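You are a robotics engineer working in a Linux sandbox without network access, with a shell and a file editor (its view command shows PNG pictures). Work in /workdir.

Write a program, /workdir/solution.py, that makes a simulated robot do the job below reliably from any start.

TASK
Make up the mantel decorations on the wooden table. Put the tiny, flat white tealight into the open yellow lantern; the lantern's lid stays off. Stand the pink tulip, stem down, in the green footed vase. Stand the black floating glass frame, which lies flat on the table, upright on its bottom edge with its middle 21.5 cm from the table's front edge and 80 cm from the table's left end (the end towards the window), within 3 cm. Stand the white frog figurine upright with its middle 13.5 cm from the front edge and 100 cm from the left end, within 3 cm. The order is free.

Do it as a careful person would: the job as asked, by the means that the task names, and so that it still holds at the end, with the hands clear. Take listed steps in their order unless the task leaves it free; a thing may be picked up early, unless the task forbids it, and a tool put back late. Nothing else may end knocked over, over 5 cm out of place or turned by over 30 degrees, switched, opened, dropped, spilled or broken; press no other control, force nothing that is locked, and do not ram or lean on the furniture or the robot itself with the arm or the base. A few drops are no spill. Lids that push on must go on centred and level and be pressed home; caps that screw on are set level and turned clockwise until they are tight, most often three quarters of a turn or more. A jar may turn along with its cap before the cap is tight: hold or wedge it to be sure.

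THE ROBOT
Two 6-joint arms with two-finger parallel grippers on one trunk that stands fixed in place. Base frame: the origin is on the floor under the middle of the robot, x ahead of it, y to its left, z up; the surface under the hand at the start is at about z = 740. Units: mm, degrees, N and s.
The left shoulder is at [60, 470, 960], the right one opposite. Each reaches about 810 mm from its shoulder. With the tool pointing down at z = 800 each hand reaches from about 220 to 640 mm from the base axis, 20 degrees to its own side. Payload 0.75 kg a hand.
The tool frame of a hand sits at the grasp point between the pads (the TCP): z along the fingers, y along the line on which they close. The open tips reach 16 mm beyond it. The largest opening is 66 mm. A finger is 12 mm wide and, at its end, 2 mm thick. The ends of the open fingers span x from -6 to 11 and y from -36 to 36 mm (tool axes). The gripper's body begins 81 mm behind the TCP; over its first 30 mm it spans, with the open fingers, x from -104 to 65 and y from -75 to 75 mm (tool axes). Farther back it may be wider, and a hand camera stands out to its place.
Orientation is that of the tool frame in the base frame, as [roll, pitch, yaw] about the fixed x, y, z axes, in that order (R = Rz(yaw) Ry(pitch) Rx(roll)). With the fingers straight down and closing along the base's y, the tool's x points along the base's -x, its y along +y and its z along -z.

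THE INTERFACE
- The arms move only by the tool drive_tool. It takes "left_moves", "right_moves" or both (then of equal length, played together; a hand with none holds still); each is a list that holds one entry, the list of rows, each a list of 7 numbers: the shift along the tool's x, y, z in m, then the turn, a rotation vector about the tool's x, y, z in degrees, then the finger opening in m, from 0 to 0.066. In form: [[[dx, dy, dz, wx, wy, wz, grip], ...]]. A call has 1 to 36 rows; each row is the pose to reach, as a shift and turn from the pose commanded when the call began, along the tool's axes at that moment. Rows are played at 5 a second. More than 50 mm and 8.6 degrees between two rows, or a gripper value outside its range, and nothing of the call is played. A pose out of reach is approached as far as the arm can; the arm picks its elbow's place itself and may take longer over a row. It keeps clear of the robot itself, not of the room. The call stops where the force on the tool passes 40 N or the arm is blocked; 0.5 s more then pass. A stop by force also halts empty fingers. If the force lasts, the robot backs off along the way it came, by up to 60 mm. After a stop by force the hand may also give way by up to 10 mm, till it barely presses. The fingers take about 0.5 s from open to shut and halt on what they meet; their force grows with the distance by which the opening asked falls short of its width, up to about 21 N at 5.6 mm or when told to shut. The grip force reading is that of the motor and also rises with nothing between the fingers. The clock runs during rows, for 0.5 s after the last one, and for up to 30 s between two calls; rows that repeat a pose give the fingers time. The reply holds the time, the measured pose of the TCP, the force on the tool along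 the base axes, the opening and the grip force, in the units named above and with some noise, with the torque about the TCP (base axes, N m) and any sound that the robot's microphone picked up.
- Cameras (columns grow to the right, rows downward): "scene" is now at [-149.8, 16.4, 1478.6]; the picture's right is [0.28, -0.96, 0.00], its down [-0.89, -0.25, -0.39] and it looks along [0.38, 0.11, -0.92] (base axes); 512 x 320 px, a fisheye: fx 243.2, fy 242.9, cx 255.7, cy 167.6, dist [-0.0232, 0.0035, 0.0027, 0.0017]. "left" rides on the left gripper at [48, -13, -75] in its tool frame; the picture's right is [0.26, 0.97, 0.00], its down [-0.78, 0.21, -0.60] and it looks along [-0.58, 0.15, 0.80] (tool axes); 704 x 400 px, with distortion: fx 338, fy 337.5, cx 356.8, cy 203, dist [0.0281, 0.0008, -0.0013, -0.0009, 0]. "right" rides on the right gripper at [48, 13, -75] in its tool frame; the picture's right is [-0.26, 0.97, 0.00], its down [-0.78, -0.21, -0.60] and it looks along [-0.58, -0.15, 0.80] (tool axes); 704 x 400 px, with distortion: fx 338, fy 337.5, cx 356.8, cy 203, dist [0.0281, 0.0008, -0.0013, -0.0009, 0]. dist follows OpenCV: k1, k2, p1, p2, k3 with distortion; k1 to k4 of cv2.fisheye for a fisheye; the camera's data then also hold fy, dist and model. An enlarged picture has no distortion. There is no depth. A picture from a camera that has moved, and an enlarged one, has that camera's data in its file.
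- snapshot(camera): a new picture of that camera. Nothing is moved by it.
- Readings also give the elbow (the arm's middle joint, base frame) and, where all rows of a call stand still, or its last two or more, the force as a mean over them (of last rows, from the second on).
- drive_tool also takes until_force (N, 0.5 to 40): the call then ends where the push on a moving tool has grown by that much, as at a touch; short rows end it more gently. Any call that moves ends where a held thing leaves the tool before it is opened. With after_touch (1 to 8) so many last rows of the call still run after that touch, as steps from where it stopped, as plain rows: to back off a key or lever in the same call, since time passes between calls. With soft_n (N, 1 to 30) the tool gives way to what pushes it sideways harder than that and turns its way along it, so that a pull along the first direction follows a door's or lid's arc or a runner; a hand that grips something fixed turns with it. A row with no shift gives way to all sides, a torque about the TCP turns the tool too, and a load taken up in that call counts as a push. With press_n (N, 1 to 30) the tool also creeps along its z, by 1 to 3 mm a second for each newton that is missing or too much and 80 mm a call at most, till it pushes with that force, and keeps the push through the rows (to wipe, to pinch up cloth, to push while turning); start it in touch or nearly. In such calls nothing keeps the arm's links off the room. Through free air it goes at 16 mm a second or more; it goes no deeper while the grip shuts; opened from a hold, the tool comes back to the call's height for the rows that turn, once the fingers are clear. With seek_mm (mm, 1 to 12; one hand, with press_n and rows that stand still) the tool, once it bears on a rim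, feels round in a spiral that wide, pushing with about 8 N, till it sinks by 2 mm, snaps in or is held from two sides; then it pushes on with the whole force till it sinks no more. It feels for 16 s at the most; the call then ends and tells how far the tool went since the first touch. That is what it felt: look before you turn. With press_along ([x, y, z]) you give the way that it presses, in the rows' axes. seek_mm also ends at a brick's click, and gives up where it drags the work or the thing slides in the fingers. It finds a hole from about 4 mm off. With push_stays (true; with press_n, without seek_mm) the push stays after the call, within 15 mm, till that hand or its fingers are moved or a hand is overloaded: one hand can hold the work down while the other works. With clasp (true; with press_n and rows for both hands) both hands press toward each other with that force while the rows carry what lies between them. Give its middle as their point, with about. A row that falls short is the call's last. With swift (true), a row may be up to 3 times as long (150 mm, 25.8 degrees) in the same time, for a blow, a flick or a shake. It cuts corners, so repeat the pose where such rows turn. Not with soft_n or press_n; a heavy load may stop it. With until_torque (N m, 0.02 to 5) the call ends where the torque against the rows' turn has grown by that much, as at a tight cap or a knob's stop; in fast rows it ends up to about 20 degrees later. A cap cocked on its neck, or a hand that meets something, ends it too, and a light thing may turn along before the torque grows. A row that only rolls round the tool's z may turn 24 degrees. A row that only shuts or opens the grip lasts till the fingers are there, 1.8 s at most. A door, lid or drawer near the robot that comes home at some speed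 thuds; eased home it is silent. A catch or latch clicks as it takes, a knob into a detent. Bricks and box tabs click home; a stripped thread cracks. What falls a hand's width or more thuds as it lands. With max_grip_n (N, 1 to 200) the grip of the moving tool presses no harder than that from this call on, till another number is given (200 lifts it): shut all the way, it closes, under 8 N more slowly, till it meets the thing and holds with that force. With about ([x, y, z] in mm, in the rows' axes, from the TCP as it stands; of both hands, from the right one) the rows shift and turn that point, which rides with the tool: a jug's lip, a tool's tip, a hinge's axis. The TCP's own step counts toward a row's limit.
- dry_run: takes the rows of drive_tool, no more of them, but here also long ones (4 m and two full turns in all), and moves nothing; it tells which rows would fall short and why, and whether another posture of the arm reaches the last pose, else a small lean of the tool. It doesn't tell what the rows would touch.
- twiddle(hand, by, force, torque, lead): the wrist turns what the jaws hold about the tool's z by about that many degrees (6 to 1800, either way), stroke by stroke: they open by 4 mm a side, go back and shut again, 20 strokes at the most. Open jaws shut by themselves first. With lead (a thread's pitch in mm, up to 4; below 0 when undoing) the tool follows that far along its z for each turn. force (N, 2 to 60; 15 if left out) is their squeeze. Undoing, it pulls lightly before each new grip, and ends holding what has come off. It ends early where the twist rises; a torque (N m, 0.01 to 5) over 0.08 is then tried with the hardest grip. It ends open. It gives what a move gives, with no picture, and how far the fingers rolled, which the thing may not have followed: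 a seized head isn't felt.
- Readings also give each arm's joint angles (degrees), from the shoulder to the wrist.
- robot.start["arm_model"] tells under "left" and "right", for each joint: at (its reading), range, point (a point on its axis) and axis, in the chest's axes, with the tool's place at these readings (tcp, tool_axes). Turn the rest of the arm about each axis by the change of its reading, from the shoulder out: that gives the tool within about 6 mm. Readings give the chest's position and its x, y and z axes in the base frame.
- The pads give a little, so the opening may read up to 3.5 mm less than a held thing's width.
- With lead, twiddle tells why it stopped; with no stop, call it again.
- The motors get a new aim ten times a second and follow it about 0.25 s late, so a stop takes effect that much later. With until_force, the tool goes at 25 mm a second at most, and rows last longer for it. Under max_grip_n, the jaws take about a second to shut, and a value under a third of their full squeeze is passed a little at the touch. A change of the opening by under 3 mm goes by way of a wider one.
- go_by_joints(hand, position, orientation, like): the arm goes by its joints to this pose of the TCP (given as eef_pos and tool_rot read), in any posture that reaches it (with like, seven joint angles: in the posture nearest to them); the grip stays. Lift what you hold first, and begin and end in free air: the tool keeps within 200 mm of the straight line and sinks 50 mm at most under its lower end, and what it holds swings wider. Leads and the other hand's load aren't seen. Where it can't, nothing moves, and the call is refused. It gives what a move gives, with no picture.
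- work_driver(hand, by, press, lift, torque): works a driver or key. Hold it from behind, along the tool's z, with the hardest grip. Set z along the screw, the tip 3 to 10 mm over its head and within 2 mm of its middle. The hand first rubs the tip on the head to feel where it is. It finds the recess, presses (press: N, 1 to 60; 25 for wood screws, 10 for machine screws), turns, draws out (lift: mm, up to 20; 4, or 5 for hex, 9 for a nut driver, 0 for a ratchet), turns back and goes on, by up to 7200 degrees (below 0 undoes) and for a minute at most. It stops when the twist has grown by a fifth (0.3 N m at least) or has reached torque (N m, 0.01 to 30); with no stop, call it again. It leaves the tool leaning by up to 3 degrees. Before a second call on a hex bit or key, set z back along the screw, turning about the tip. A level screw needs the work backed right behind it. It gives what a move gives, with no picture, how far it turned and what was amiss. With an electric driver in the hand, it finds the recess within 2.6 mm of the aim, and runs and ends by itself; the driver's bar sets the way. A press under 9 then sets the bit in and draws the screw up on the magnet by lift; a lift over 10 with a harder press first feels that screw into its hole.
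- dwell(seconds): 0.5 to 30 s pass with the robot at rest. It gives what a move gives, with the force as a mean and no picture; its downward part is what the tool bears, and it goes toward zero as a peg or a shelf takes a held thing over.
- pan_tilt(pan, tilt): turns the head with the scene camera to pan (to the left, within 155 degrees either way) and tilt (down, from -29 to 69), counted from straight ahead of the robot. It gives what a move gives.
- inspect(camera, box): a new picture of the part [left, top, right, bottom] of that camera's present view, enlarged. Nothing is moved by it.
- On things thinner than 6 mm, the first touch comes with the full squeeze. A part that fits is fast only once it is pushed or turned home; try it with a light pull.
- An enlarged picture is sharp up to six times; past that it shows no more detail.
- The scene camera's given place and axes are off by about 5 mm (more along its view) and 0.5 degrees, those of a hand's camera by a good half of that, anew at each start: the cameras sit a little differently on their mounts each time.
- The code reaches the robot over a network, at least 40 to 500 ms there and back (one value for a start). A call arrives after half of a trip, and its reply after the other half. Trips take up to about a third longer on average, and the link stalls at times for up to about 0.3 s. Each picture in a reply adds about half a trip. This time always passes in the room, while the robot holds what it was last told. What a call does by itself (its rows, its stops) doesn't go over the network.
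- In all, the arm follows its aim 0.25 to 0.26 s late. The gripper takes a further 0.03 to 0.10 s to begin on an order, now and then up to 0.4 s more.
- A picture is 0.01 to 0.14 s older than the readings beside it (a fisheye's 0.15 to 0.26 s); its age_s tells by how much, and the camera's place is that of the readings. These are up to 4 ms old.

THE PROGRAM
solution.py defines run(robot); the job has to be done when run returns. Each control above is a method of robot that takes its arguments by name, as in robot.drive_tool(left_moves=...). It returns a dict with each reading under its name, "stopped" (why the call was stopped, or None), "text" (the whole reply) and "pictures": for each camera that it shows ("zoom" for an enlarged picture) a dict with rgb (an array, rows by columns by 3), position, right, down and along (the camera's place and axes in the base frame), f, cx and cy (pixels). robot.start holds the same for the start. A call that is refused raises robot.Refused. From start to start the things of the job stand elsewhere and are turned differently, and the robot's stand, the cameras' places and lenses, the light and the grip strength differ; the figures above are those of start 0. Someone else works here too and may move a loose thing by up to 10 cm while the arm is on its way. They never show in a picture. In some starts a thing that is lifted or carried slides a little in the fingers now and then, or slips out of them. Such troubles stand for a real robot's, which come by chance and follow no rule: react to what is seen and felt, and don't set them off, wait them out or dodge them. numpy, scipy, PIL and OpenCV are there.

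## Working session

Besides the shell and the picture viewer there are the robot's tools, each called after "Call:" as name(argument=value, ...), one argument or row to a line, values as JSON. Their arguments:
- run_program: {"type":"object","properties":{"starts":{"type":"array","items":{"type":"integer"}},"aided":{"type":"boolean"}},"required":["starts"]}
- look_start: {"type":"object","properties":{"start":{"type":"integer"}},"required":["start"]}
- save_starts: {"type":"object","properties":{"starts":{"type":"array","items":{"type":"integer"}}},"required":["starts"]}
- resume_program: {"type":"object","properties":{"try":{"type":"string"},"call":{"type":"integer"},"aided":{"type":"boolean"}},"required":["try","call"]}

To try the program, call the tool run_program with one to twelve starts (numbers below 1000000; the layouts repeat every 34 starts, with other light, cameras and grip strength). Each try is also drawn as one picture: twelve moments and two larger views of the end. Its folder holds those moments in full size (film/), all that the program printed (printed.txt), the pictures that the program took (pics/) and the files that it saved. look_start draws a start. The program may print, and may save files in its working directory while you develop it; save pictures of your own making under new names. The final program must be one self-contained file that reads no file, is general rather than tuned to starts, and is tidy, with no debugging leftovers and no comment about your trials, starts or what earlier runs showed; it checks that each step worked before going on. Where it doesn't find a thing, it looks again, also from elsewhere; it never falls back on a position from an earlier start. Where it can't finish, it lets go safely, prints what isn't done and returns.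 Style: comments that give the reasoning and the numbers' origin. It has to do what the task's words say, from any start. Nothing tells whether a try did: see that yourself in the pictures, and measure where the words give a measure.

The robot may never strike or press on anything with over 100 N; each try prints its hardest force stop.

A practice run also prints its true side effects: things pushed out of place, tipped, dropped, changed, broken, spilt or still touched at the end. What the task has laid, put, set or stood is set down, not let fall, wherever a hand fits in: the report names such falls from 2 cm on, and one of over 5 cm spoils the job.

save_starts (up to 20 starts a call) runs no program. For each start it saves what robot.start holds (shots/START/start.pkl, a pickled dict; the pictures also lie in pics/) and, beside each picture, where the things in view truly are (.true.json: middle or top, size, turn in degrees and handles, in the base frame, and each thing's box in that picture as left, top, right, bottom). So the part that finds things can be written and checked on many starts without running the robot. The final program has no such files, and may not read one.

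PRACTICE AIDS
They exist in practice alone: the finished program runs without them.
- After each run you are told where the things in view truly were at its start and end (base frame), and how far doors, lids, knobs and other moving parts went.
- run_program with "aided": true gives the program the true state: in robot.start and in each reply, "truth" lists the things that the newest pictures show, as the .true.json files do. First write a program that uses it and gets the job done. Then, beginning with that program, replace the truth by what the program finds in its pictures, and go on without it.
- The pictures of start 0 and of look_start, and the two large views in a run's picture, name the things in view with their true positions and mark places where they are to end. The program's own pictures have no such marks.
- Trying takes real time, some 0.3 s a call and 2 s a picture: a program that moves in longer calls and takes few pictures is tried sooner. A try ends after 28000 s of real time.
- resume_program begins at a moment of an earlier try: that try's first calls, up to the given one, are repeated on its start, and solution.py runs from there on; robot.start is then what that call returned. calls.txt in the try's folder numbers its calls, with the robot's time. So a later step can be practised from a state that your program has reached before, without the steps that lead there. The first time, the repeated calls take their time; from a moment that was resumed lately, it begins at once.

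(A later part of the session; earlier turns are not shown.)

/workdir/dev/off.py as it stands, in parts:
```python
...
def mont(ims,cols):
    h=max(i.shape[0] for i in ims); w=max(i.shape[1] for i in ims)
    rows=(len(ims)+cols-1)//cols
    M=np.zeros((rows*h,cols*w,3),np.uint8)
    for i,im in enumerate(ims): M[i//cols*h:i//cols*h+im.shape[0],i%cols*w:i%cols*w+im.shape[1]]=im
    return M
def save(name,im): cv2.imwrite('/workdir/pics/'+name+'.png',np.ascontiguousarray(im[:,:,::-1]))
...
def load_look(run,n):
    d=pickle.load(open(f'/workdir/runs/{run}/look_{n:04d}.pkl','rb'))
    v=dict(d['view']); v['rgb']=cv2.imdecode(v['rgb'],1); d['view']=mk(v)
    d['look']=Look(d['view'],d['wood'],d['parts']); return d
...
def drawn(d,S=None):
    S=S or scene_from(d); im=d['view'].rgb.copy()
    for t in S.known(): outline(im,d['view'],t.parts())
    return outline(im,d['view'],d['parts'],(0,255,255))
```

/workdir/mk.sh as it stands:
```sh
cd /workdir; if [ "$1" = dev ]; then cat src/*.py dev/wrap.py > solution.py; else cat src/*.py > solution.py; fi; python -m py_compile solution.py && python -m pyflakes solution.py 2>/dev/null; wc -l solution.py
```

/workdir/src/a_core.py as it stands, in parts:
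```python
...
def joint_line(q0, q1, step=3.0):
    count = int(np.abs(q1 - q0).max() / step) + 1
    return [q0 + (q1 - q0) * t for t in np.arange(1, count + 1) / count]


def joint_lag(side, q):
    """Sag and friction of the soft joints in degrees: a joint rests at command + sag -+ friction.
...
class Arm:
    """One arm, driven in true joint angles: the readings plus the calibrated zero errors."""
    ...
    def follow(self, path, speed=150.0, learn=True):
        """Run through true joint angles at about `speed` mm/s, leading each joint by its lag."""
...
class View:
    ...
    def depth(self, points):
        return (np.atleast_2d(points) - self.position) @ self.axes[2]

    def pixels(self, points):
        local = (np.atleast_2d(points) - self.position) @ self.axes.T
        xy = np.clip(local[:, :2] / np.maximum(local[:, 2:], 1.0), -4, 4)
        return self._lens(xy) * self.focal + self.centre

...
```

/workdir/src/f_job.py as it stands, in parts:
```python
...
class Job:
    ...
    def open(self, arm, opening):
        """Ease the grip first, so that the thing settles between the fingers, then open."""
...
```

```bash
cd /workdir && sed -n 152,165p runs/016_start103/calls.txt | cut -c1-300; ls runs/016_start103/film runs/016_start103/pics | head -40; sed -n 212,222p runs/016_start128/calls.txt | cut -c1-300; grep -h "truth" runs/016_start102/log.txt runs/016_start121/log.txt runs/016_start104/log.txt | cut -c1-200
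```

```text
152 370.9 s drive_tool
153 373.4 s drive_tool
154 380.2 s drive_tool
155 380.5 s inspect
156 381.3 s inspect
157 382.1 s inspect
158 387.1 s drive_tool
159 388.5 s drive_tool
160 388.9 s inspect
161 389.5 s snapshot
162 391.6 s inspect
163 417.9 s drive_tool
164 418.4 s inspect
165 419.0 s inspect
runs/016_start103/film:
00_0s.png
01_24s.png
02_47s.png
03_88s.png
04_115s.png
05_155s.png
06_190s.png
07_239s.png
08_284s.png
09_360s.png
10_444s.png
11_553s.png

runs/016_start103/pics:
000_left.json
000_left.png
000_right.json
000_right.png
000_scene.json
000_scene.png
007_scene.json
007_scene.png
008_zoom.json
008_zoom.png
009_zoom.json
009_zoom.png
010_zoom.json
010_zoom.png
011_zoom.json
011_zoom.png
012_zoom.json
012_zoom.png
013_zoom.json
013_zoom.png
014_zoom.json
014_zoom.png
015_zoom.json
015_zoom.png
016_zoom.json
212 476.1 s drive_tool
213 483.2 s drive_tool
214 483.6 s inspect
215 484.5 s inspect
216 485.3 s inspect
217 490.3 s drive_tool
218 491.8 s drive_tool
219 492.2 s inspect
220 492.9 s snapshot
221 495.5 s inspect
222 501.5 s drive_tool
  226 #84      truth tealight [392.0, 148.0, 946.0] -> [392.0, 148.0, 753.0] yaw -179.0 tilt 0
  267 #108       truth silk tulip [416.0, 259.0, 751.0] -> [417.0, 255.0, 755.0] yaw -87.0 tilt 89
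  304 #127       truth silk tulip [465.0, 423.0, 898.0] -> [473.0, 428.0, 898.0] yaw -165.0 tilt 7
  307 #128       truth silk tulip [473.0, 428.0, 898.0] -> [468.0, 440.0, 897.0] yaw -168.0 tilt 10
  370 #156       truth floating frame [467.0, -48.0, 854.0] -> [464.0, -48.0, 854.0] yaw 88.0 tilt 0
  235 #86      truth tealight [305.0, 105.0, 949.0] -> [305.0, 105.0, 753.0] yaw -79.0 tilt 0
  291 #112       truth silk tulip [366.0, 259.0, 751.0] -> [367.0, 264.0, 755.0] yaw -93.0 tilt 89
  335 #129       truth silk tulip [387.0, 419.0, 899.0] -> [387.0, 394.0, 892.0] yaw 173.0 tilt 21
  420 #167       truth frog figurine [414.0, -424.0, 790.0] -> [416.0, -423.0, 790.0] yaw -90.0 tilt 4
  433 #172       truth frog figurine [333.0, -255.0, 790.0] -> [330.0, -257.0, 790.0] yaw -90.0 tilt 0
  219 #89      truth tealight [494.0, 213.0, 948.0] -> [494.0, 213.0, 753.0] yaw 131.0 tilt 0
  256 #110        truth silk tulip [466.0, 309.0, 751.0] -> [464.0, 317.0, 754.0] yaw -83.0 tilt 85
  279 #118        truth silk tulip [391.0, 204.0, 755.0] -> [397.0, 205.0, 754.0] yaw -173.0 tilt 88
  281 #120        truth silk tulip [397.0, 206.0, 754.0] -> [393.0, 205.0, 752.0] yaw -173.0 tilt 87
```

```bash
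cd /workdir && cat runs/016_start104/log.txt | cut -c1-200; cat runs/016_start104/printed.txt; cat runs/016_start121/log.txt | cut -c1-200
```

```text
  152 #51  calib rms 0.33 n14 [-0.7  4.8 -0.7 -0.2  0.  -0.7] [(array([-0.2, -0.5,  0.4,  3.2, -1.7,  2.7]), array([-0.2,  2.4, -6.7])), (array([-0.5, -0. ,  0.2, -0.3,  1.8, -1.4]), array([-3.6, -2.9
  152 #51  table [311. 790.] -0.70 true [305. 800.]
  152 #61     upd lantern seen err [-4.3 -8.8] moved 0 yaw 0
  152 #61     upd vase seen err [ 2.  -8.5] moved 0 yaw 0
  152 #61     upd frame seen err [-5.1 -7.5] moved 0 yaw -91
  152 #61     upd frog seen err [-7.3 -5.4] moved 0 yaw -0
  152 #61     upd tulip seen err [ 6.2 -8.2] moved 0 yaw -0
  152 #61     upd tealight seen err [ 3.6 -6. ] moved 0 yaw 0
  152 #61  tealight_done  -> False (0s)
  182 #66        upd vase seen err [ 3.1 -4.2] moved 3 yaw 0
  191 #72        upd vase hidden err [ 3.1 -4.2] moved 0 yaw 0
  197 #75    come_in tealight gap 17 tilt 0 n10 q[9, 17, 138, 0, 25, -6] miss [-0.2  0.  -0.3] F [-6.1  1.9  6.8] -> True (22s)
  198 #76   take  -> left w 36.6 grasp [ 0.9  0.4 18.7] (41s)
  202 #77      held tealight in tool [6.3 4.8 9.7] tilt 0 w 36.6 z 904
  206 #78      follow miss left [-0.2 -0.3  0.9 -0.  -0.6  0.2] F [-23.4  15.6 -11.6] q [31. 32. 51.  0. 97.  2.]
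  206 #80       upd lantern seen err [ 0.2 -8.1] moved 2 yaw 0
  209 #81       follow miss left [ 0.1 -0.  -0.1 -0.  -0.1 -0.2] F [ 27.  -15.5   7.3] q [31. 33. 53.  0. 95.  2.]
  209 #83       upd lantern seen err [-0.3 -7.8] moved 1 yaw 0
  212 #84       follow miss left [-0.   0.1 -0.9  0.1  0.7  0.2] F [ 22.9 -15.2   5.5] q [31. 32. 59.  0. 89.  2.]
  214 #85       follow miss left [-0.  -0.  -0.4  0.2  0.2 -0.3] F [ 22.5 -15.1   5.5] q [31. 32. 59.  0. 88.  1.]
  218 #88   come_in lantern gap 17 tilt 0 n5 q[31, 32, 63, 0, 85, 2] miss [ 1.4  0.1 -0.9] F [-0.8  1.1  3.6] -> True (22s)
  219 #89   SOUND heard: thud
  219 #89      truth tealight [494.0, 213.0, 948.0] -> [494.0, 213.0, 753.0] yaw 131.0 tilt 0
  224 #92      follow miss left [-0.2  0.2 -0.3  0.2  0.3 -0.2] F [-23.5  15.6 -11.5] q [31. 33. 49.  0. 98.  2.]
  224 #92  put_tealight  -> None (81s)
  229 #94       follow miss left [ 0.1  0.2 -0.4 -0.3  0.2  0. ] F [-20.1  18.3  -9.9] q [ 41.  36.  42. -16. 104. -83.]
  230 #96   look_down  -> True (7s)
  230 #96  tealight_done  -> True (9s)
  230 #96  tulip_done  -> False (0s)
  230 #97      upd vase seen err [ 3.4 -4.9] moved 1 yaw 0
  230 #98        upd vase seen err [ 3.4 -4.9] moved 0 yaw 0
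  243 #102         upd lantern seen err [-1.1 -6.5] moved 1 yaw 0
  248 #105         upd vase seen err [ 4.4 -5.3] moved 1 yaw 0
  255 #109     come_in tulip gap 18 tilt 0 n11 q[29, 26, 120, 0, 34, 29] miss [-0.2  2.6  0.9] F [1.4 1.  8.3] -> True (17s)
  256 #110        truth silk tulip [466.0, 309.0, 751.0] -> [464.0, 317.0, 754.0] yaw -83.0 tilt 85
  256 #110    take  -> left w 2.7 grasp [-208.9   -3.2   13.1] (33s)
  258 #111       held tulip in tool [-95.9  17.8   3.5] tilt 85 w 1.8 z 790
  258 #113     fit_held_tulip was [474.6 301.1 782.5] true [[467.0, 317.0, 787.0], 85] -> seen 0.64 pur 0.70 spill 0.03 mid [497.4 310.1 770.5] tilt 89 (1s)
  258 #113    look_at_tulip  -> True (5s)
  272 #115       held tulip in tool [-92.8  11.4   3.2] tilt 85 w 1.8 z 929
  279 #118        truth silk tulip [391.0, 204.0, 755.0] -> [397.0, 205.0, 754.0] yaw -173.0 tilt 88
  281 #120        truth silk tulip [397.0, 206.0, 754.0] -> [393.0, 205.0, 752.0] yaw -173.0 tilt 87
  283 #121    release  -> None (6s)
  291 #123   move_tulip_aside  -> None (78s)
  291 #124       upd lantern seen err [-0.1 -7.7] moved 2 yaw 0
  291 #124       upd vase seen err [ 4.3 -5.8] moved 1 yaw 0
  291 #124       upd frame seen err [-1.6 -7.8] moved 4 yaw -91
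  291 #124       upd tulip hidden err NONE moved 0 
  291 #134       upd lantern seen err [-4.4 -9.9] moved 5 yaw 0
  291 #134       upd vase seen err [ 1.2 -9.1] moved 5 yaw 0
  291 #134       upd tulip hidden err NONE moved 0 
  310 #137    look_down  -> True (10s)
  310 #137       upd tulip hidden err NONE moved 0 
  315 #138        follow miss left [ 0.   0.4 -0.6  0.2  0.6 -0.1] F [-23.    9.   -9.1] q [ 20.  29.  58.  -2. 109. -10.]
  316 #140    look_down  -> True (7s)
  316 #140       upd tulip seen err [  0.1 -12.9] moved 0 yaw -81
  316 #140    real 489
The job is not finished: row 12 steps farther than a row can; nothing moved.
  162 #51  calib rms 0.31 n14 [ 2.6 -2.2  1.2 -0.2  0.6 -0.9] [(array([ 0.1, -0.1, -0.1,  2.1, -3. ,  2.1]), array([ 0.2,  3.5, -3.4])), (array([-0.8,  0. ,  0.3,  0.3,  0.1,  2. ]), array([-0.3, -1. 
  162 #51  table [218.9 744.8] -1.10 true [205. 750.]
  162 #61     upd lantern seen err [ 4.1 -5.8] moved 0 yaw 0
  162 #61     upd vase seen err [ 8.5 -7.1] moved 0 yaw 0
  162 #61     upd frame seen err [ 2.3 -5. ] moved 0 yaw -91
  162 #61     upd frog seen err [ 0.9 -5.2] moved 0 yaw -1
  162 #61     upd tulip seen err [13.9 -6.2] moved 0 yaw 0
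  162 #61     upd tealight seen err [10.7 -3.6] moved 0 yaw 0
  162 #61  tealight_done  -> False (0s)
  209 #72    come_in tealight gap 14 tilt 0 n6 q[30, 12, 148, 0, 20, -135] miss [0.3 0.3 0. ] F [ 4.3 -4.7  7.8] -> True (17s)
  211 #73   take  -> left w 36.3 grasp [ 1.4  1.4 18.3] (41s)
  214 #74      held tealight in tool [-9.9 -5.3  9.3] tilt 0 w 36.3 z 838
  221 #75      held tealight in tool [ 5.1 -2.5  8.5] tilt 1 w 36.3 z 1021
  234 #85   come_in lantern gap 16 tilt 0 n5 q[55, 19, 84, 0, 77, -5] miss [-2.6 -1.4 -1.4] F [ 1.8 -3.8  6. ] -> True (20s)
  235 #86   SOUND heard: thud
  235 #86      truth tealight [305.0, 105.0, 949.0] -> [305.0, 105.0, 753.0] yaw -79.0 tilt 0
  241 #89  put_tealight  -> None (80s)
  246 #91       follow miss left [ 0.   0.2 -0.3  0.1 -0.  -0.2] F [-17.2  18.8 -10.8] q [ 48.  30.  53.  12. 107.  50.]
  247 #93   look_down  -> True (7s)
  247 #93  tealight_done  -> True (9s)
  247 #93  tulip_done  -> False (0s)
  279 #106        upd lantern seen err [ 7.4 -4.2] moved 1 yaw 0
  289 #111    come_in tulip gap 14 tilt 20 n9 q[32, 34, 106, -25, 25, -127] miss [-2.2  0.5 -1. ] F [-10.2   5.9   6.8] -> True (23s)
  291 #112       truth silk tulip [366.0, 259.0, 751.0] -> [367.0, 264.0, 755.0] yaw -93.0 tilt 89
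  291 #112   take  -> left w 14.6 grasp [-6.2 -0.6  4.7] (49s)
  295 #113      held tulip in tool [-103.3  -11.4  -33.8] tilt 89 w 14.5 z 919
  311 #115      held tulip in tool [-93.8   1.2 -40. ] tilt 3 w 14.2 z 1186
  311 #117     fit_held_tulip was [ 396.6  410.7 1087.8] true [[388.0, 423.0, 1085.0], 3] -> seen 0.82 pur 0.72 spill 0.03 mid [ 393.6  413.3 1085.1] tilt 2 (1s)
  311 #117    look_at_tulip  -> True (6s)
  320 #123     fit_held_tulip was [ 395.9  409.2 1074.6] true [[386.0, 421.0, 1073.0], 4] -> seen 0.82 pur 0.72 spill 0.01 mid [ 392.2  411.7 1072. ] tilt 2 (1s)
  320 #123    look_at_tulip  -> True (6s)
  329 #126       held tulip in tool [-93.1   4.1 -40.2] tilt 3 w 14.1 z 1000
  329 #126   come_in vase gap 17 tilt 107 n13 q[-24, 21, 139, 101, 104, 21] miss [-0.7 -0.4  3.1] F [-9.  -3.5  9.5] -> True (33s)
  335 #129       truth silk tulip [387.0, 419.0, 899.0] -> [387.0, 394.0, 892.0] yaw 173.0 tilt 21
  338 #130   release  -> None (9s)
  338 #130  put_tulip  -> None (125s)
  345 #133  tulip_done  -> True (10s)
  345 #134  frame_done  -> False (2s)
  366 #144    come_in frame gap 18 tilt 10 n5 q[31, 39, 89, 12, 47, -65] miss [0.  1.3 0.8] F [-10.8  -8.4   5.3] -> True (13s)
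  367 #145   take  -> right w 16.1 grasp [  0.9 106.3  21.6] (25s)
  383 #147      held frame in tool [ -3.  104.   19.5] tilt 1 w 16.1 z 959
  392 #152   release  -> None (6s)
  392 #152  put_frame  -> None (57s)
  399 #154  frame_done  -> True (8s)
  399 #155  frog_done  -> False (2s)
  419 #166    come_in frog gap 18 tilt 0 n8 q[9, 19, 116, 0, 46, -81] miss [-0.1 -1.5  0.5] F [ 1.  -0.1  6. ] -> True (15s)
  420 #167       truth frog figurine [414.0, -424.0, 790.0] -> [416.0, -423.0, 790.0] yaw -90.0 tilt 4
  420 #167   take  -> right w 36.1 grasp [ 9.4 13.7 76. ] (25s)
  426 #168      held frog in tool [10.  10.4 27.5] tilt 5 w 33.9 z 831
  433 #172       truth frog figurine [333.0, -255.0, 790.0] -> [330.0, -257.0, 790.0] yaw -90.0 tilt 0
  436 #173   release  -> None (9s)
  436 #173  put_frog  -> None (45s)
  442 #176      upd frog seen err [ 4.4 -4.7] moved 3 yaw -0
  442 #176  frog_done  -> True (9s)
  449 #178       follow miss left [-0.3  0.5 -0.4  0.3 -0.2 -0.1] F [-15.6  19.3  -9.3] q [ 47.  30.  52.  12. 107.  50.]
  451 #180   look_down  -> True (7s)
  451 #180  tealight_done  -> True (10s)
  456 #183  tulip_done  -> True (9s)
  456 #184      upd frog seen err [ 4.4 -4.3] moved 0 yaw -0
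  456 #184  frame_done  -> True (2s)
  456 #185  frog_done  -> True (2s)
  456 #185  real 639
```

```bash
cd /workdir && ls runs/016_start103 | grep -v look_; cat > dev/t6.py <<'EOF'
exec(open('/workdir/dev/off.py').read())
ims=[]
for run,ns in (('016_start103',(157,160,161)),('016_start128',(216,219,220))):
    for n in ns:
        d=load_look(run,n); im=drawn(d); ims.append(cv2.resize(im,None,fx=450/im.shape[0],fy=450/im.shape[0]))
        print(run,n,d['arms'],d['truth']['frog figurine'])
save('t',mont(ims,3))
EOF
python dev/t6.py
```

```text
calls.txt
film
film.png
log.txt
pics
printed.txt
solution.py
016_start103 157 {'left': (array([  0.3, -45. , 110. ,  -0.2, 113.1,   0. ]), 66.2), 'right': (array([  0.3, -45.2, 109.9,  -0.6, 113.4,   0.3]), 40.1)} {'name': 'frog figurine', 'centre': [352.0, -452.0, 790.0], 'size': [124.0, 69.0, 99.0], 'yaw': -90.0, 'tilt': 0, 'foot_top_z': [740.0, 839.0]}
016_start103 160 {'left': (array([  0.3, -45. , 110. ,  -0.2, 113.1,   0. ]), 66.2), 'right': (array([  6.5,  -0.6, 124. ,  -0.3,  56.3, -84.4]), 65.7)} {'name': 'frog figurine', 'centre': [391.0, -562.0, 772.0], 'size': [124.0, 69.0, 99.0], 'yaw': -111.0, 'tilt': 90, 'foot_top_z': [731.0, 813.0]}
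016_start103 161 {'left': (array([  0.3, -45. , 110. ,  -0.2, 113.1,   0. ]), 66.2), 'right': (array([  6.5,  -0.6, 124. ,  -0.3,  56.3, -84.4]), 65.7)} {'name': 'frog figurine', 'centre': [391.0, -562.0, 772.0], 'size': [124.0, 69.0, 99.0], 'yaw': -111.0, 'tilt': 90, 'foot_top_z': [731.0, 813.0]}
016_start128 216 {'left': (array([  0.2, -45.1, 109.7,   0.6, 113. ,  -0.3]), 65.8), 'right': (array([ -0.5, -45.6, 109.9,  -0.5, 113.2,  -0. ]), 40.3)} {'name': 'frog figurine', 'centre': [408.0, -439.0, 790.0], 'size': [124.0, 69.0, 99.0], 'yaw': -90.0, 'tilt': 0, 'foot_top_z': [740.0, 839.0]}
016_start128 219 {'left': (array([  0.2, -45.1, 109.7,   0.6, 113. ,  -0.3]), 65.8), 'right': (array([  7. ,   8.1, 112.9,  -0. ,  59.1, -83. ]), 66.0)} {'name': 'frog figurine', 'centre': [530.0, -493.0, 772.0], 'size': [124.0, 69.0, 99.0], 'yaw': -90.0, 'tilt': 90, 'foot_top_z': [731.0, 813.0]}
016_start128 220 {'left': (array([  0.2, -45.1, 109.7,   0.6, 113. ,  -0.3]), 65.8), 'right': (array([  7. ,   8.1, 112.9,  -0. ,  59.1, -83. ]), 66.0)} {'name': 'frog figurine', 'centre': [530.0, -493.0, 772.0], 'size': [124.0, 69.0, 99.0], 'yaw': -90.0, 'tilt': 90, 'foot_top_z': [731.0, 813.0]}
```

View /workdir/pics/t.png

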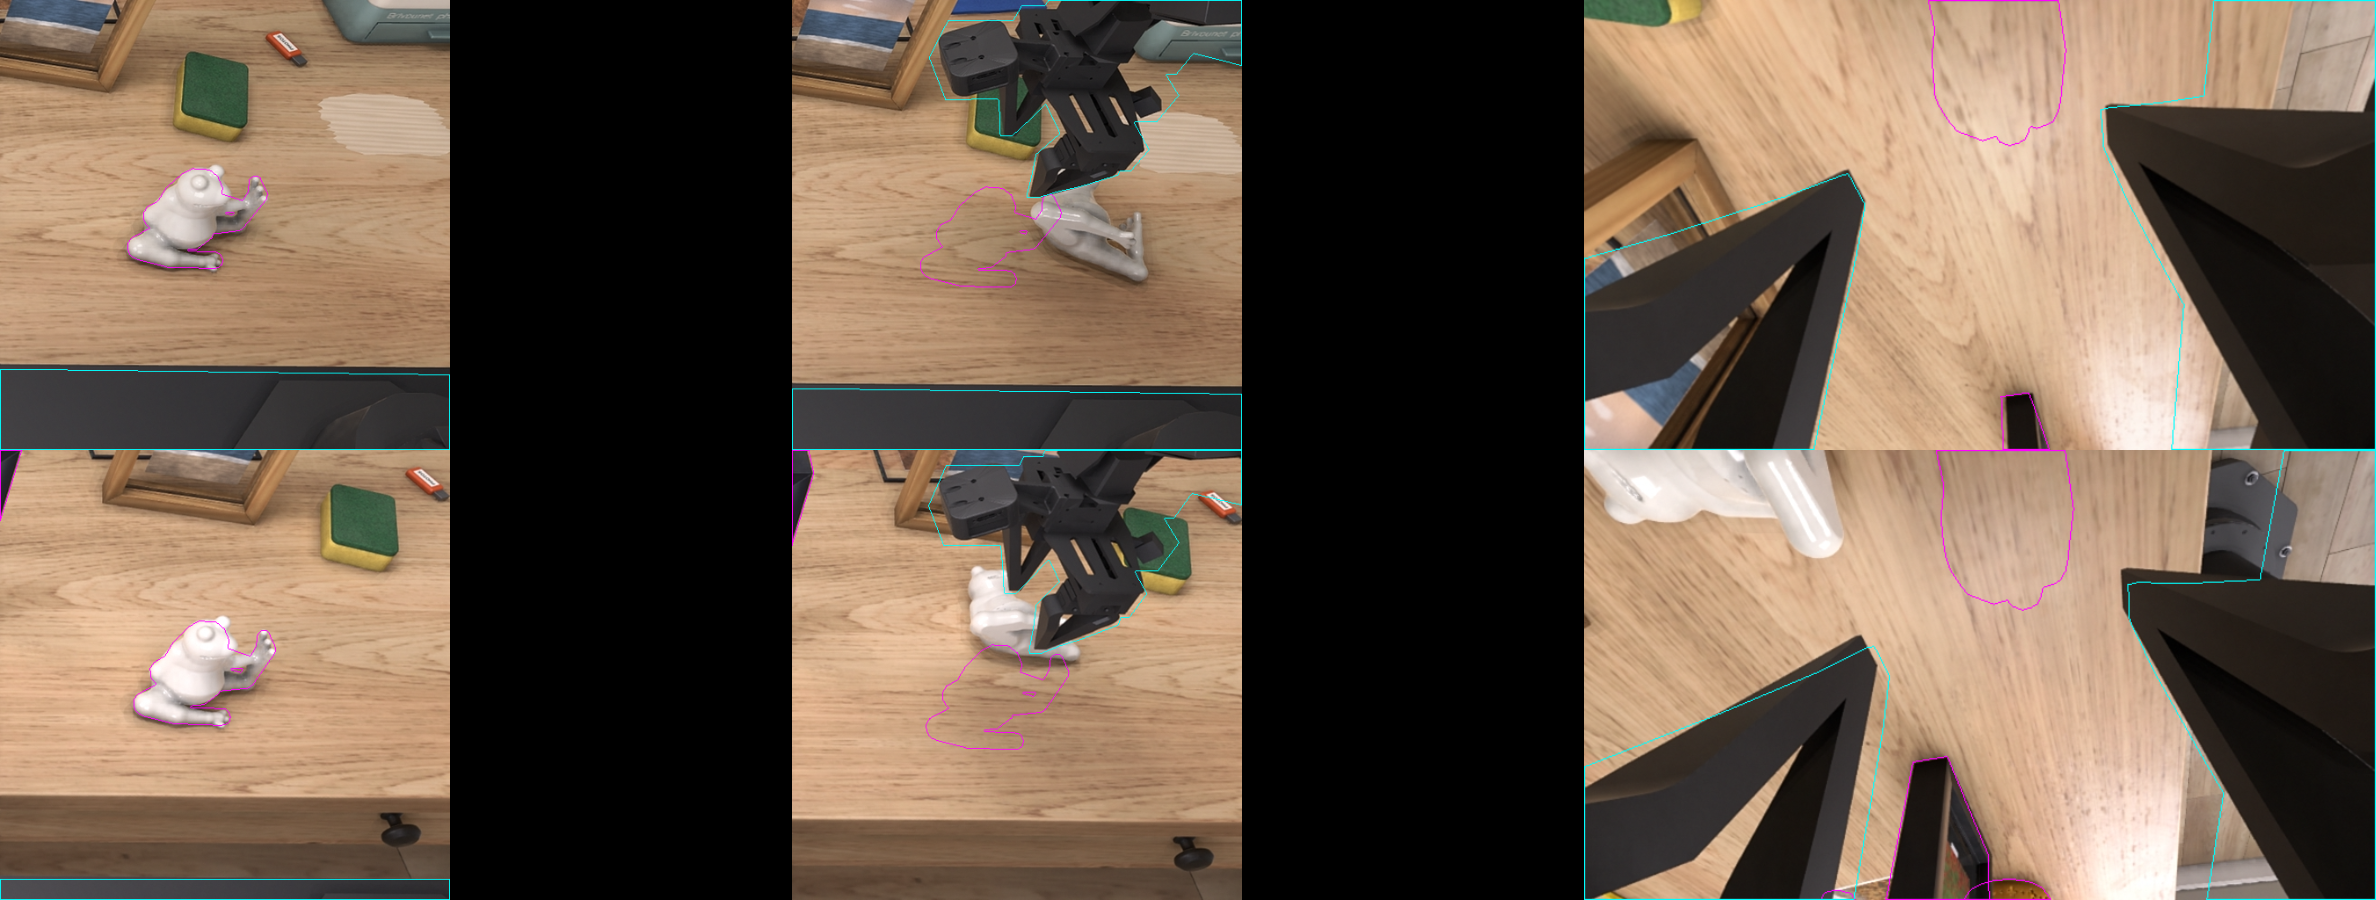

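```bash
cd /workdir && cat src/a_core.py > solution.py && cat >> solution.py <<'EOF'

def run(robot):
    np.set_printoptions(linewidth=200,suppress=True,precision=1)
    arm=Arm(robot,'right'); arm.zero=np.array([1.1,-0.2,0.5,-2.6,-2.1,-3.3]); arm.grip=40
    arm.command=arm.read-joint_lag('right',arm.read)[0]
    path=joint_line(arm.q,np.array([6.5,-0.6,124,-0.3,56.3,-84.4]),2.0)
    def show(o):
        f=[t for t in o.get('truth',[]) if t['name']=='frog figurine']
        print(o['time'],arm.tcp,arm.force,f and (f[0]['centre'],f[0]['yaw'],f[0]['tilt']))
    for k in range(0,len(path),4):
        arm.follow(path[k:k+4]); show(robot.dwell(seconds=0.5))
    for k in range(4): show(robot.snapshot(camera='scene'))
EOF
```

```text
(no output)
```

Call:
resume_program(
  try="016_start103",
  call=157,
  aided=true,
)

```text
start 103: the program crashed; ended at 408 s after 23 calls; force stops 0; side effects: white frog tipped; picture: runs/017_start103/film.png
truly, at the start (base frame, mm): tealight middle [290.0, 350.0, 748.0], turned -90.0 degrees; ceramic lantern middle [362.0, 181.0, 848.0], turned -68.0 degrees; silk tulip middle [366.0, 309.0, 751.0], turned -90.0 degrees; footed vase middle [302.0, 456.0, 828.0], turned -40.0 degrees; floating frame middle [354.0, -130.0, 755.0], turned 90.0 degrees; framing table top [525.0, -100.0, 740.0], turned -90.0 degrees; frog figurine middle [352.0, -452.0, 790.0], turned -90.0 degrees; top rail middle [580.0, -350.0, 957.0], turned 78.0 degrees; glazed beach photo middle [580.0, -350.0, 853.0], turned 78.0 degrees; flameless candle middle [530.0, 320.0, 791.0], turned -90.0 degrees
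truly, at the end (base frame, mm): tealight middle [364.0, 181.0, 753.0], turned -36.0 degrees; ceramic lantern middle [362.0, 181.0, 848.0], turned -68.0 degrees; silk tulip middle [300.0, 472.0, 892.0], turned -162.0 degrees; footed vase middle [302.0, 456.0, 828.0], turned -40.0 degrees; floating frame middle [412.0, -3.0, 854.0], turned 89.0 degrees; framing table top [525.0, -100.0, 740.0], turned -90.0 degrees; frog figurine middle [391.0, -562.0, 772.0], turned -111.0 degrees; glazed beach photo middle [580.0, -350.0, 853.0], turned 78.0 degrees; sponge middle [530.0, -530.0, 756.0]; top rail middle [580.0, -350.0, 957.0], turned 78.0 degrees; floating frame middle [580.0, -350.0, 854.0], turned 78.0 degrees; memory stick middle [614.0, -651.0, 744.0], turned -70.0 degrees; glazed desert photo middle [730.0, -371.0, 742.0], turned 0.0 degrees; glazed poppy photo middle [411.0, -3.0, 853.0], turned 89.0 degrees; floating frame pane middle [413.0, -3.0, 853.0], turned 89.0 degrees; top rail middle [412.0, -3.0, 957.0], turned 89.0 degrees
truly, parts that move: right framing table drawer slides from 0 (shut) to 685 (open) mm: 0 at the start, 0 to 0 on the way, 0 at the end; power key slides from 0 (shut) to 2 (open) mm: -0 at the start, -0 to -0 on the way, -0 at the end
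378.6 [ 192.7 -468.8 1126.6] [-2.7  0.2  6. ] ([352.0, -452.0, 790.0], -90.0, 0)
381.5 [ 222.7 -467.1 1109.5] [-2.6 -1.4  7.5] ([352.0, -452.0, 790.0], -90.0, 0)
384.4 [ 249.  -464.2 1089.7] [-1.6  0.8  5.8] ([352.0, -452.0, 790.0], -90.0, 0)
387.3 [ 271.8 -460.3 1070. ] [-0.1 -0.7  6.4] ([352.0, -452.0, 790.0], -90.0, 0)
390.1 [ 294.2 -458.5 1046.8] [-0.3 -0.8  7. ] ([352.0, -452.0, 790.0], -90.0, 0)
392.9 [ 311.5 -453.6 1023. ] [ 0.7 -0.4  7.4] ([352.0, -452.0, 790.0], -90.0, 0)
395.8 [ 328.4 -450.6  997.5] [ 0.3 -1.1  7. ] ([352.0, -452.0, 790.0], -90.0, 0)
398.7 [ 341.8 -446.5  970.9] [ 0.2 -1.6  6.2] ([352.0, -452.0, 790.0], -90.0, 0)
401.5 [ 353.5 -443.   944.5] [ 1.5 -0.8  6.7] ([352.0, -452.0, 790.0], -90.0, 0)
404.3 [ 361.9 -437.9  916.6] [ 1.2 -1.9  7.7] ([352.0, -452.0, 790.0], -90.0, 0)
407.2 [ 366.4 -434.5  895.2] [ 0.9 -1.6  6.8] ([391.0, -562.0, 772.0], -111.0, 90)
Traceback (most recent call last):
  File "solution.py", line 600, in run
    for k in range(4): show(robot.snapshot(camera='scene'))
                       ~~~~^^^^^^^^^^^^^^^^^^^^^^^^^^^^^^^^
  File "solution.py", line 597, in show
    print(o['time'],arm.tcp,arm.force,f and (f[0]['centre'],f[0]['yaw'],f[0]['tilt']))
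          ~^^^^^^^^
KeyError: 'time'
```

```bash
cd /workdir && sh mk.sh dev; ls runs/016_start128/look_01[678]*; cat > dev/t6.py <<'EOF'
exec(open('/workdir/dev/off.py').read())
ims=[]
for run,ns in (('016_start128',(169,170,172,175,186,187)),):
    for n in ns:
        d=load_look(run,n); im=drawn(d); ims.append(cv2.resize(im,None,fx=600/im.shape[0],fy=600/im.shape[0])[:,:640])
save('t',mont(ims,3))
EOF
python dev/t6.py
```

```text
2000 solution.py
runs/016_start128/look_0160.pkl
runs/016_start128/look_0162.pkl
runs/016_start128/look_0163.pkl
runs/016_start128/look_0169.pkl
runs/016_start128/look_0170.pkl
runs/016_start128/look_0172.pkl
runs/016_start128/look_0173.pkl
runs/016_start128/look_0175.pkl
runs/016_start128/look_0176.pkl
runs/016_start128/look_0186.pkl
runs/016_start128/look_0187.pkl
runs/016_start128/look_0188.pkl
runs/016_start128/look_0189.pkl
```

View /workdir/pics/t.png

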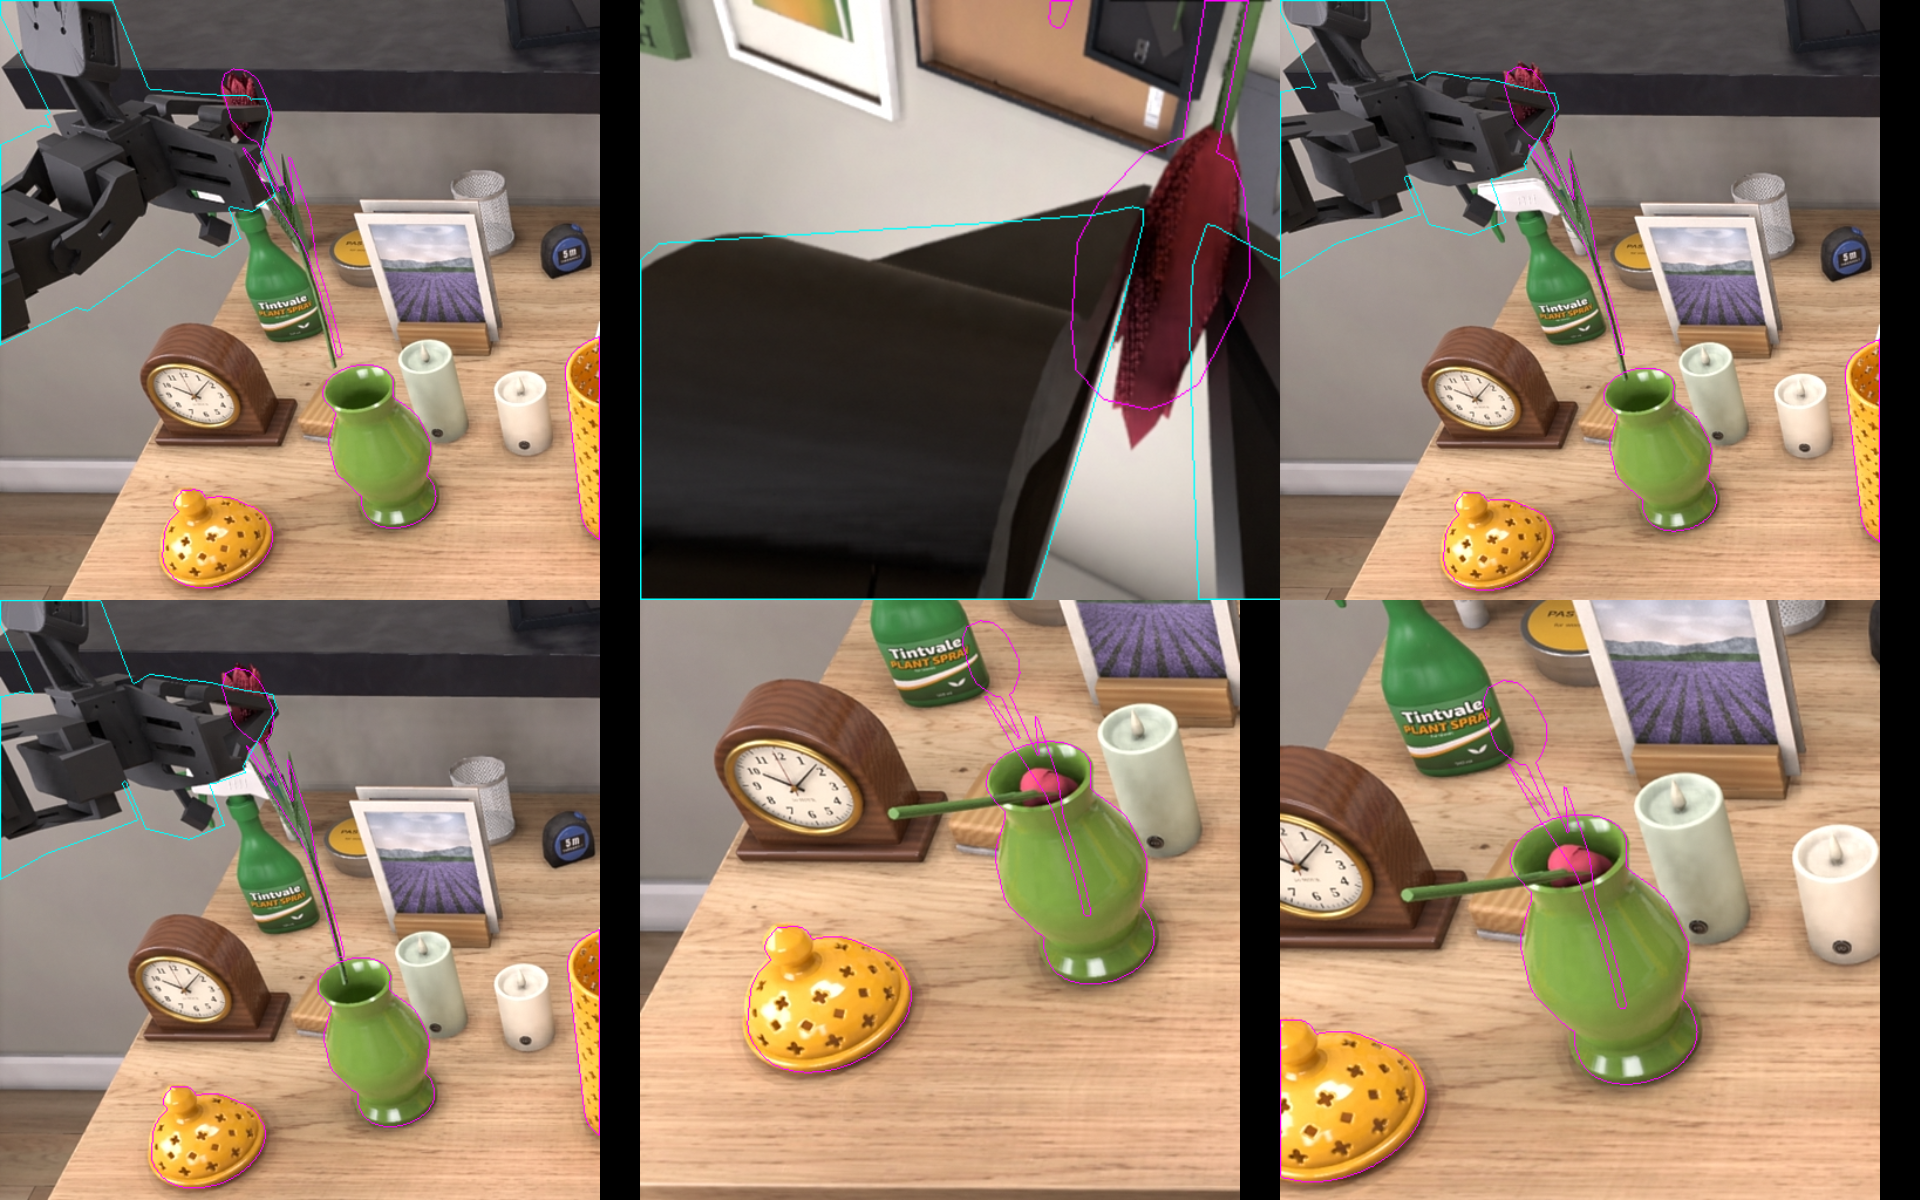

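```bash
cd /workdir && ls runs/016_start128/ | grep look_0[23] | tr '\n' ' '; cat > dev/t6.py <<'EOF'
exec(open('/workdir/dev/off.py').read())
ims=[]
for run,ns in (('016_start128',(221,224,225,229,230,251,264,279,282,286)),('016_start103',(162,))):
    for n in ns:
        try: d=load_look(run,n)
        except FileNotFoundError: continue
        v=d['view']; c=np.array(d['truth']['frog figurine']['centre'])
        uv=v.pixels(c)[0]; r=90*v.focal[0]/v.depth(c)[0]
        M=np.array([[200/r,0,200-uv[0]*200/r],[0,200/r,200-uv[1]*200/r]])
        im=cv2.warpAffine(v.rgb,M,(400,400),flags=cv2.INTER_CUBIC); cv2.putText(im,f'{n} {d["cam"]}',(5,15),0,0.5,(255,255,0)); ims.append(im)
save('t',mont(ims,4))
EOF
python dev/t6.py
```

```text
look_0214.pkl look_0215.pkl look_0216.pkl look_0219.pkl look_0220.pkl look_0221.pkl look_0224.pkl look_0225.pkl look_0229.pkl look_0230.pkl look_0250.pkl look_0251.pkl look_0261.pkl look_0264.pkl look_0265.pkl look_0276.pkl look_0279.pkl look_0282.pkl look_0285.pkl look_0286.pkl look_0288.pkl look_0289.pkl look_0308.pkl look_0309.pkl look_0319.pkl look_0322.pkl look_0325.pkl look_0326.pkl look_0337.pkl look_0340.pkl look_0343.pkl look_0344.pkl look_0346.pkl look_0347.pkl look_0368.pkl look_0369.pkl look_0370.pkl look_0380.pkl look_0381.pkl look_0391.pkl look_0392.pkl look_0393.pkl look_0394.pkl look_0395.pkl look_0396.pkl look_0399.pkl 
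```

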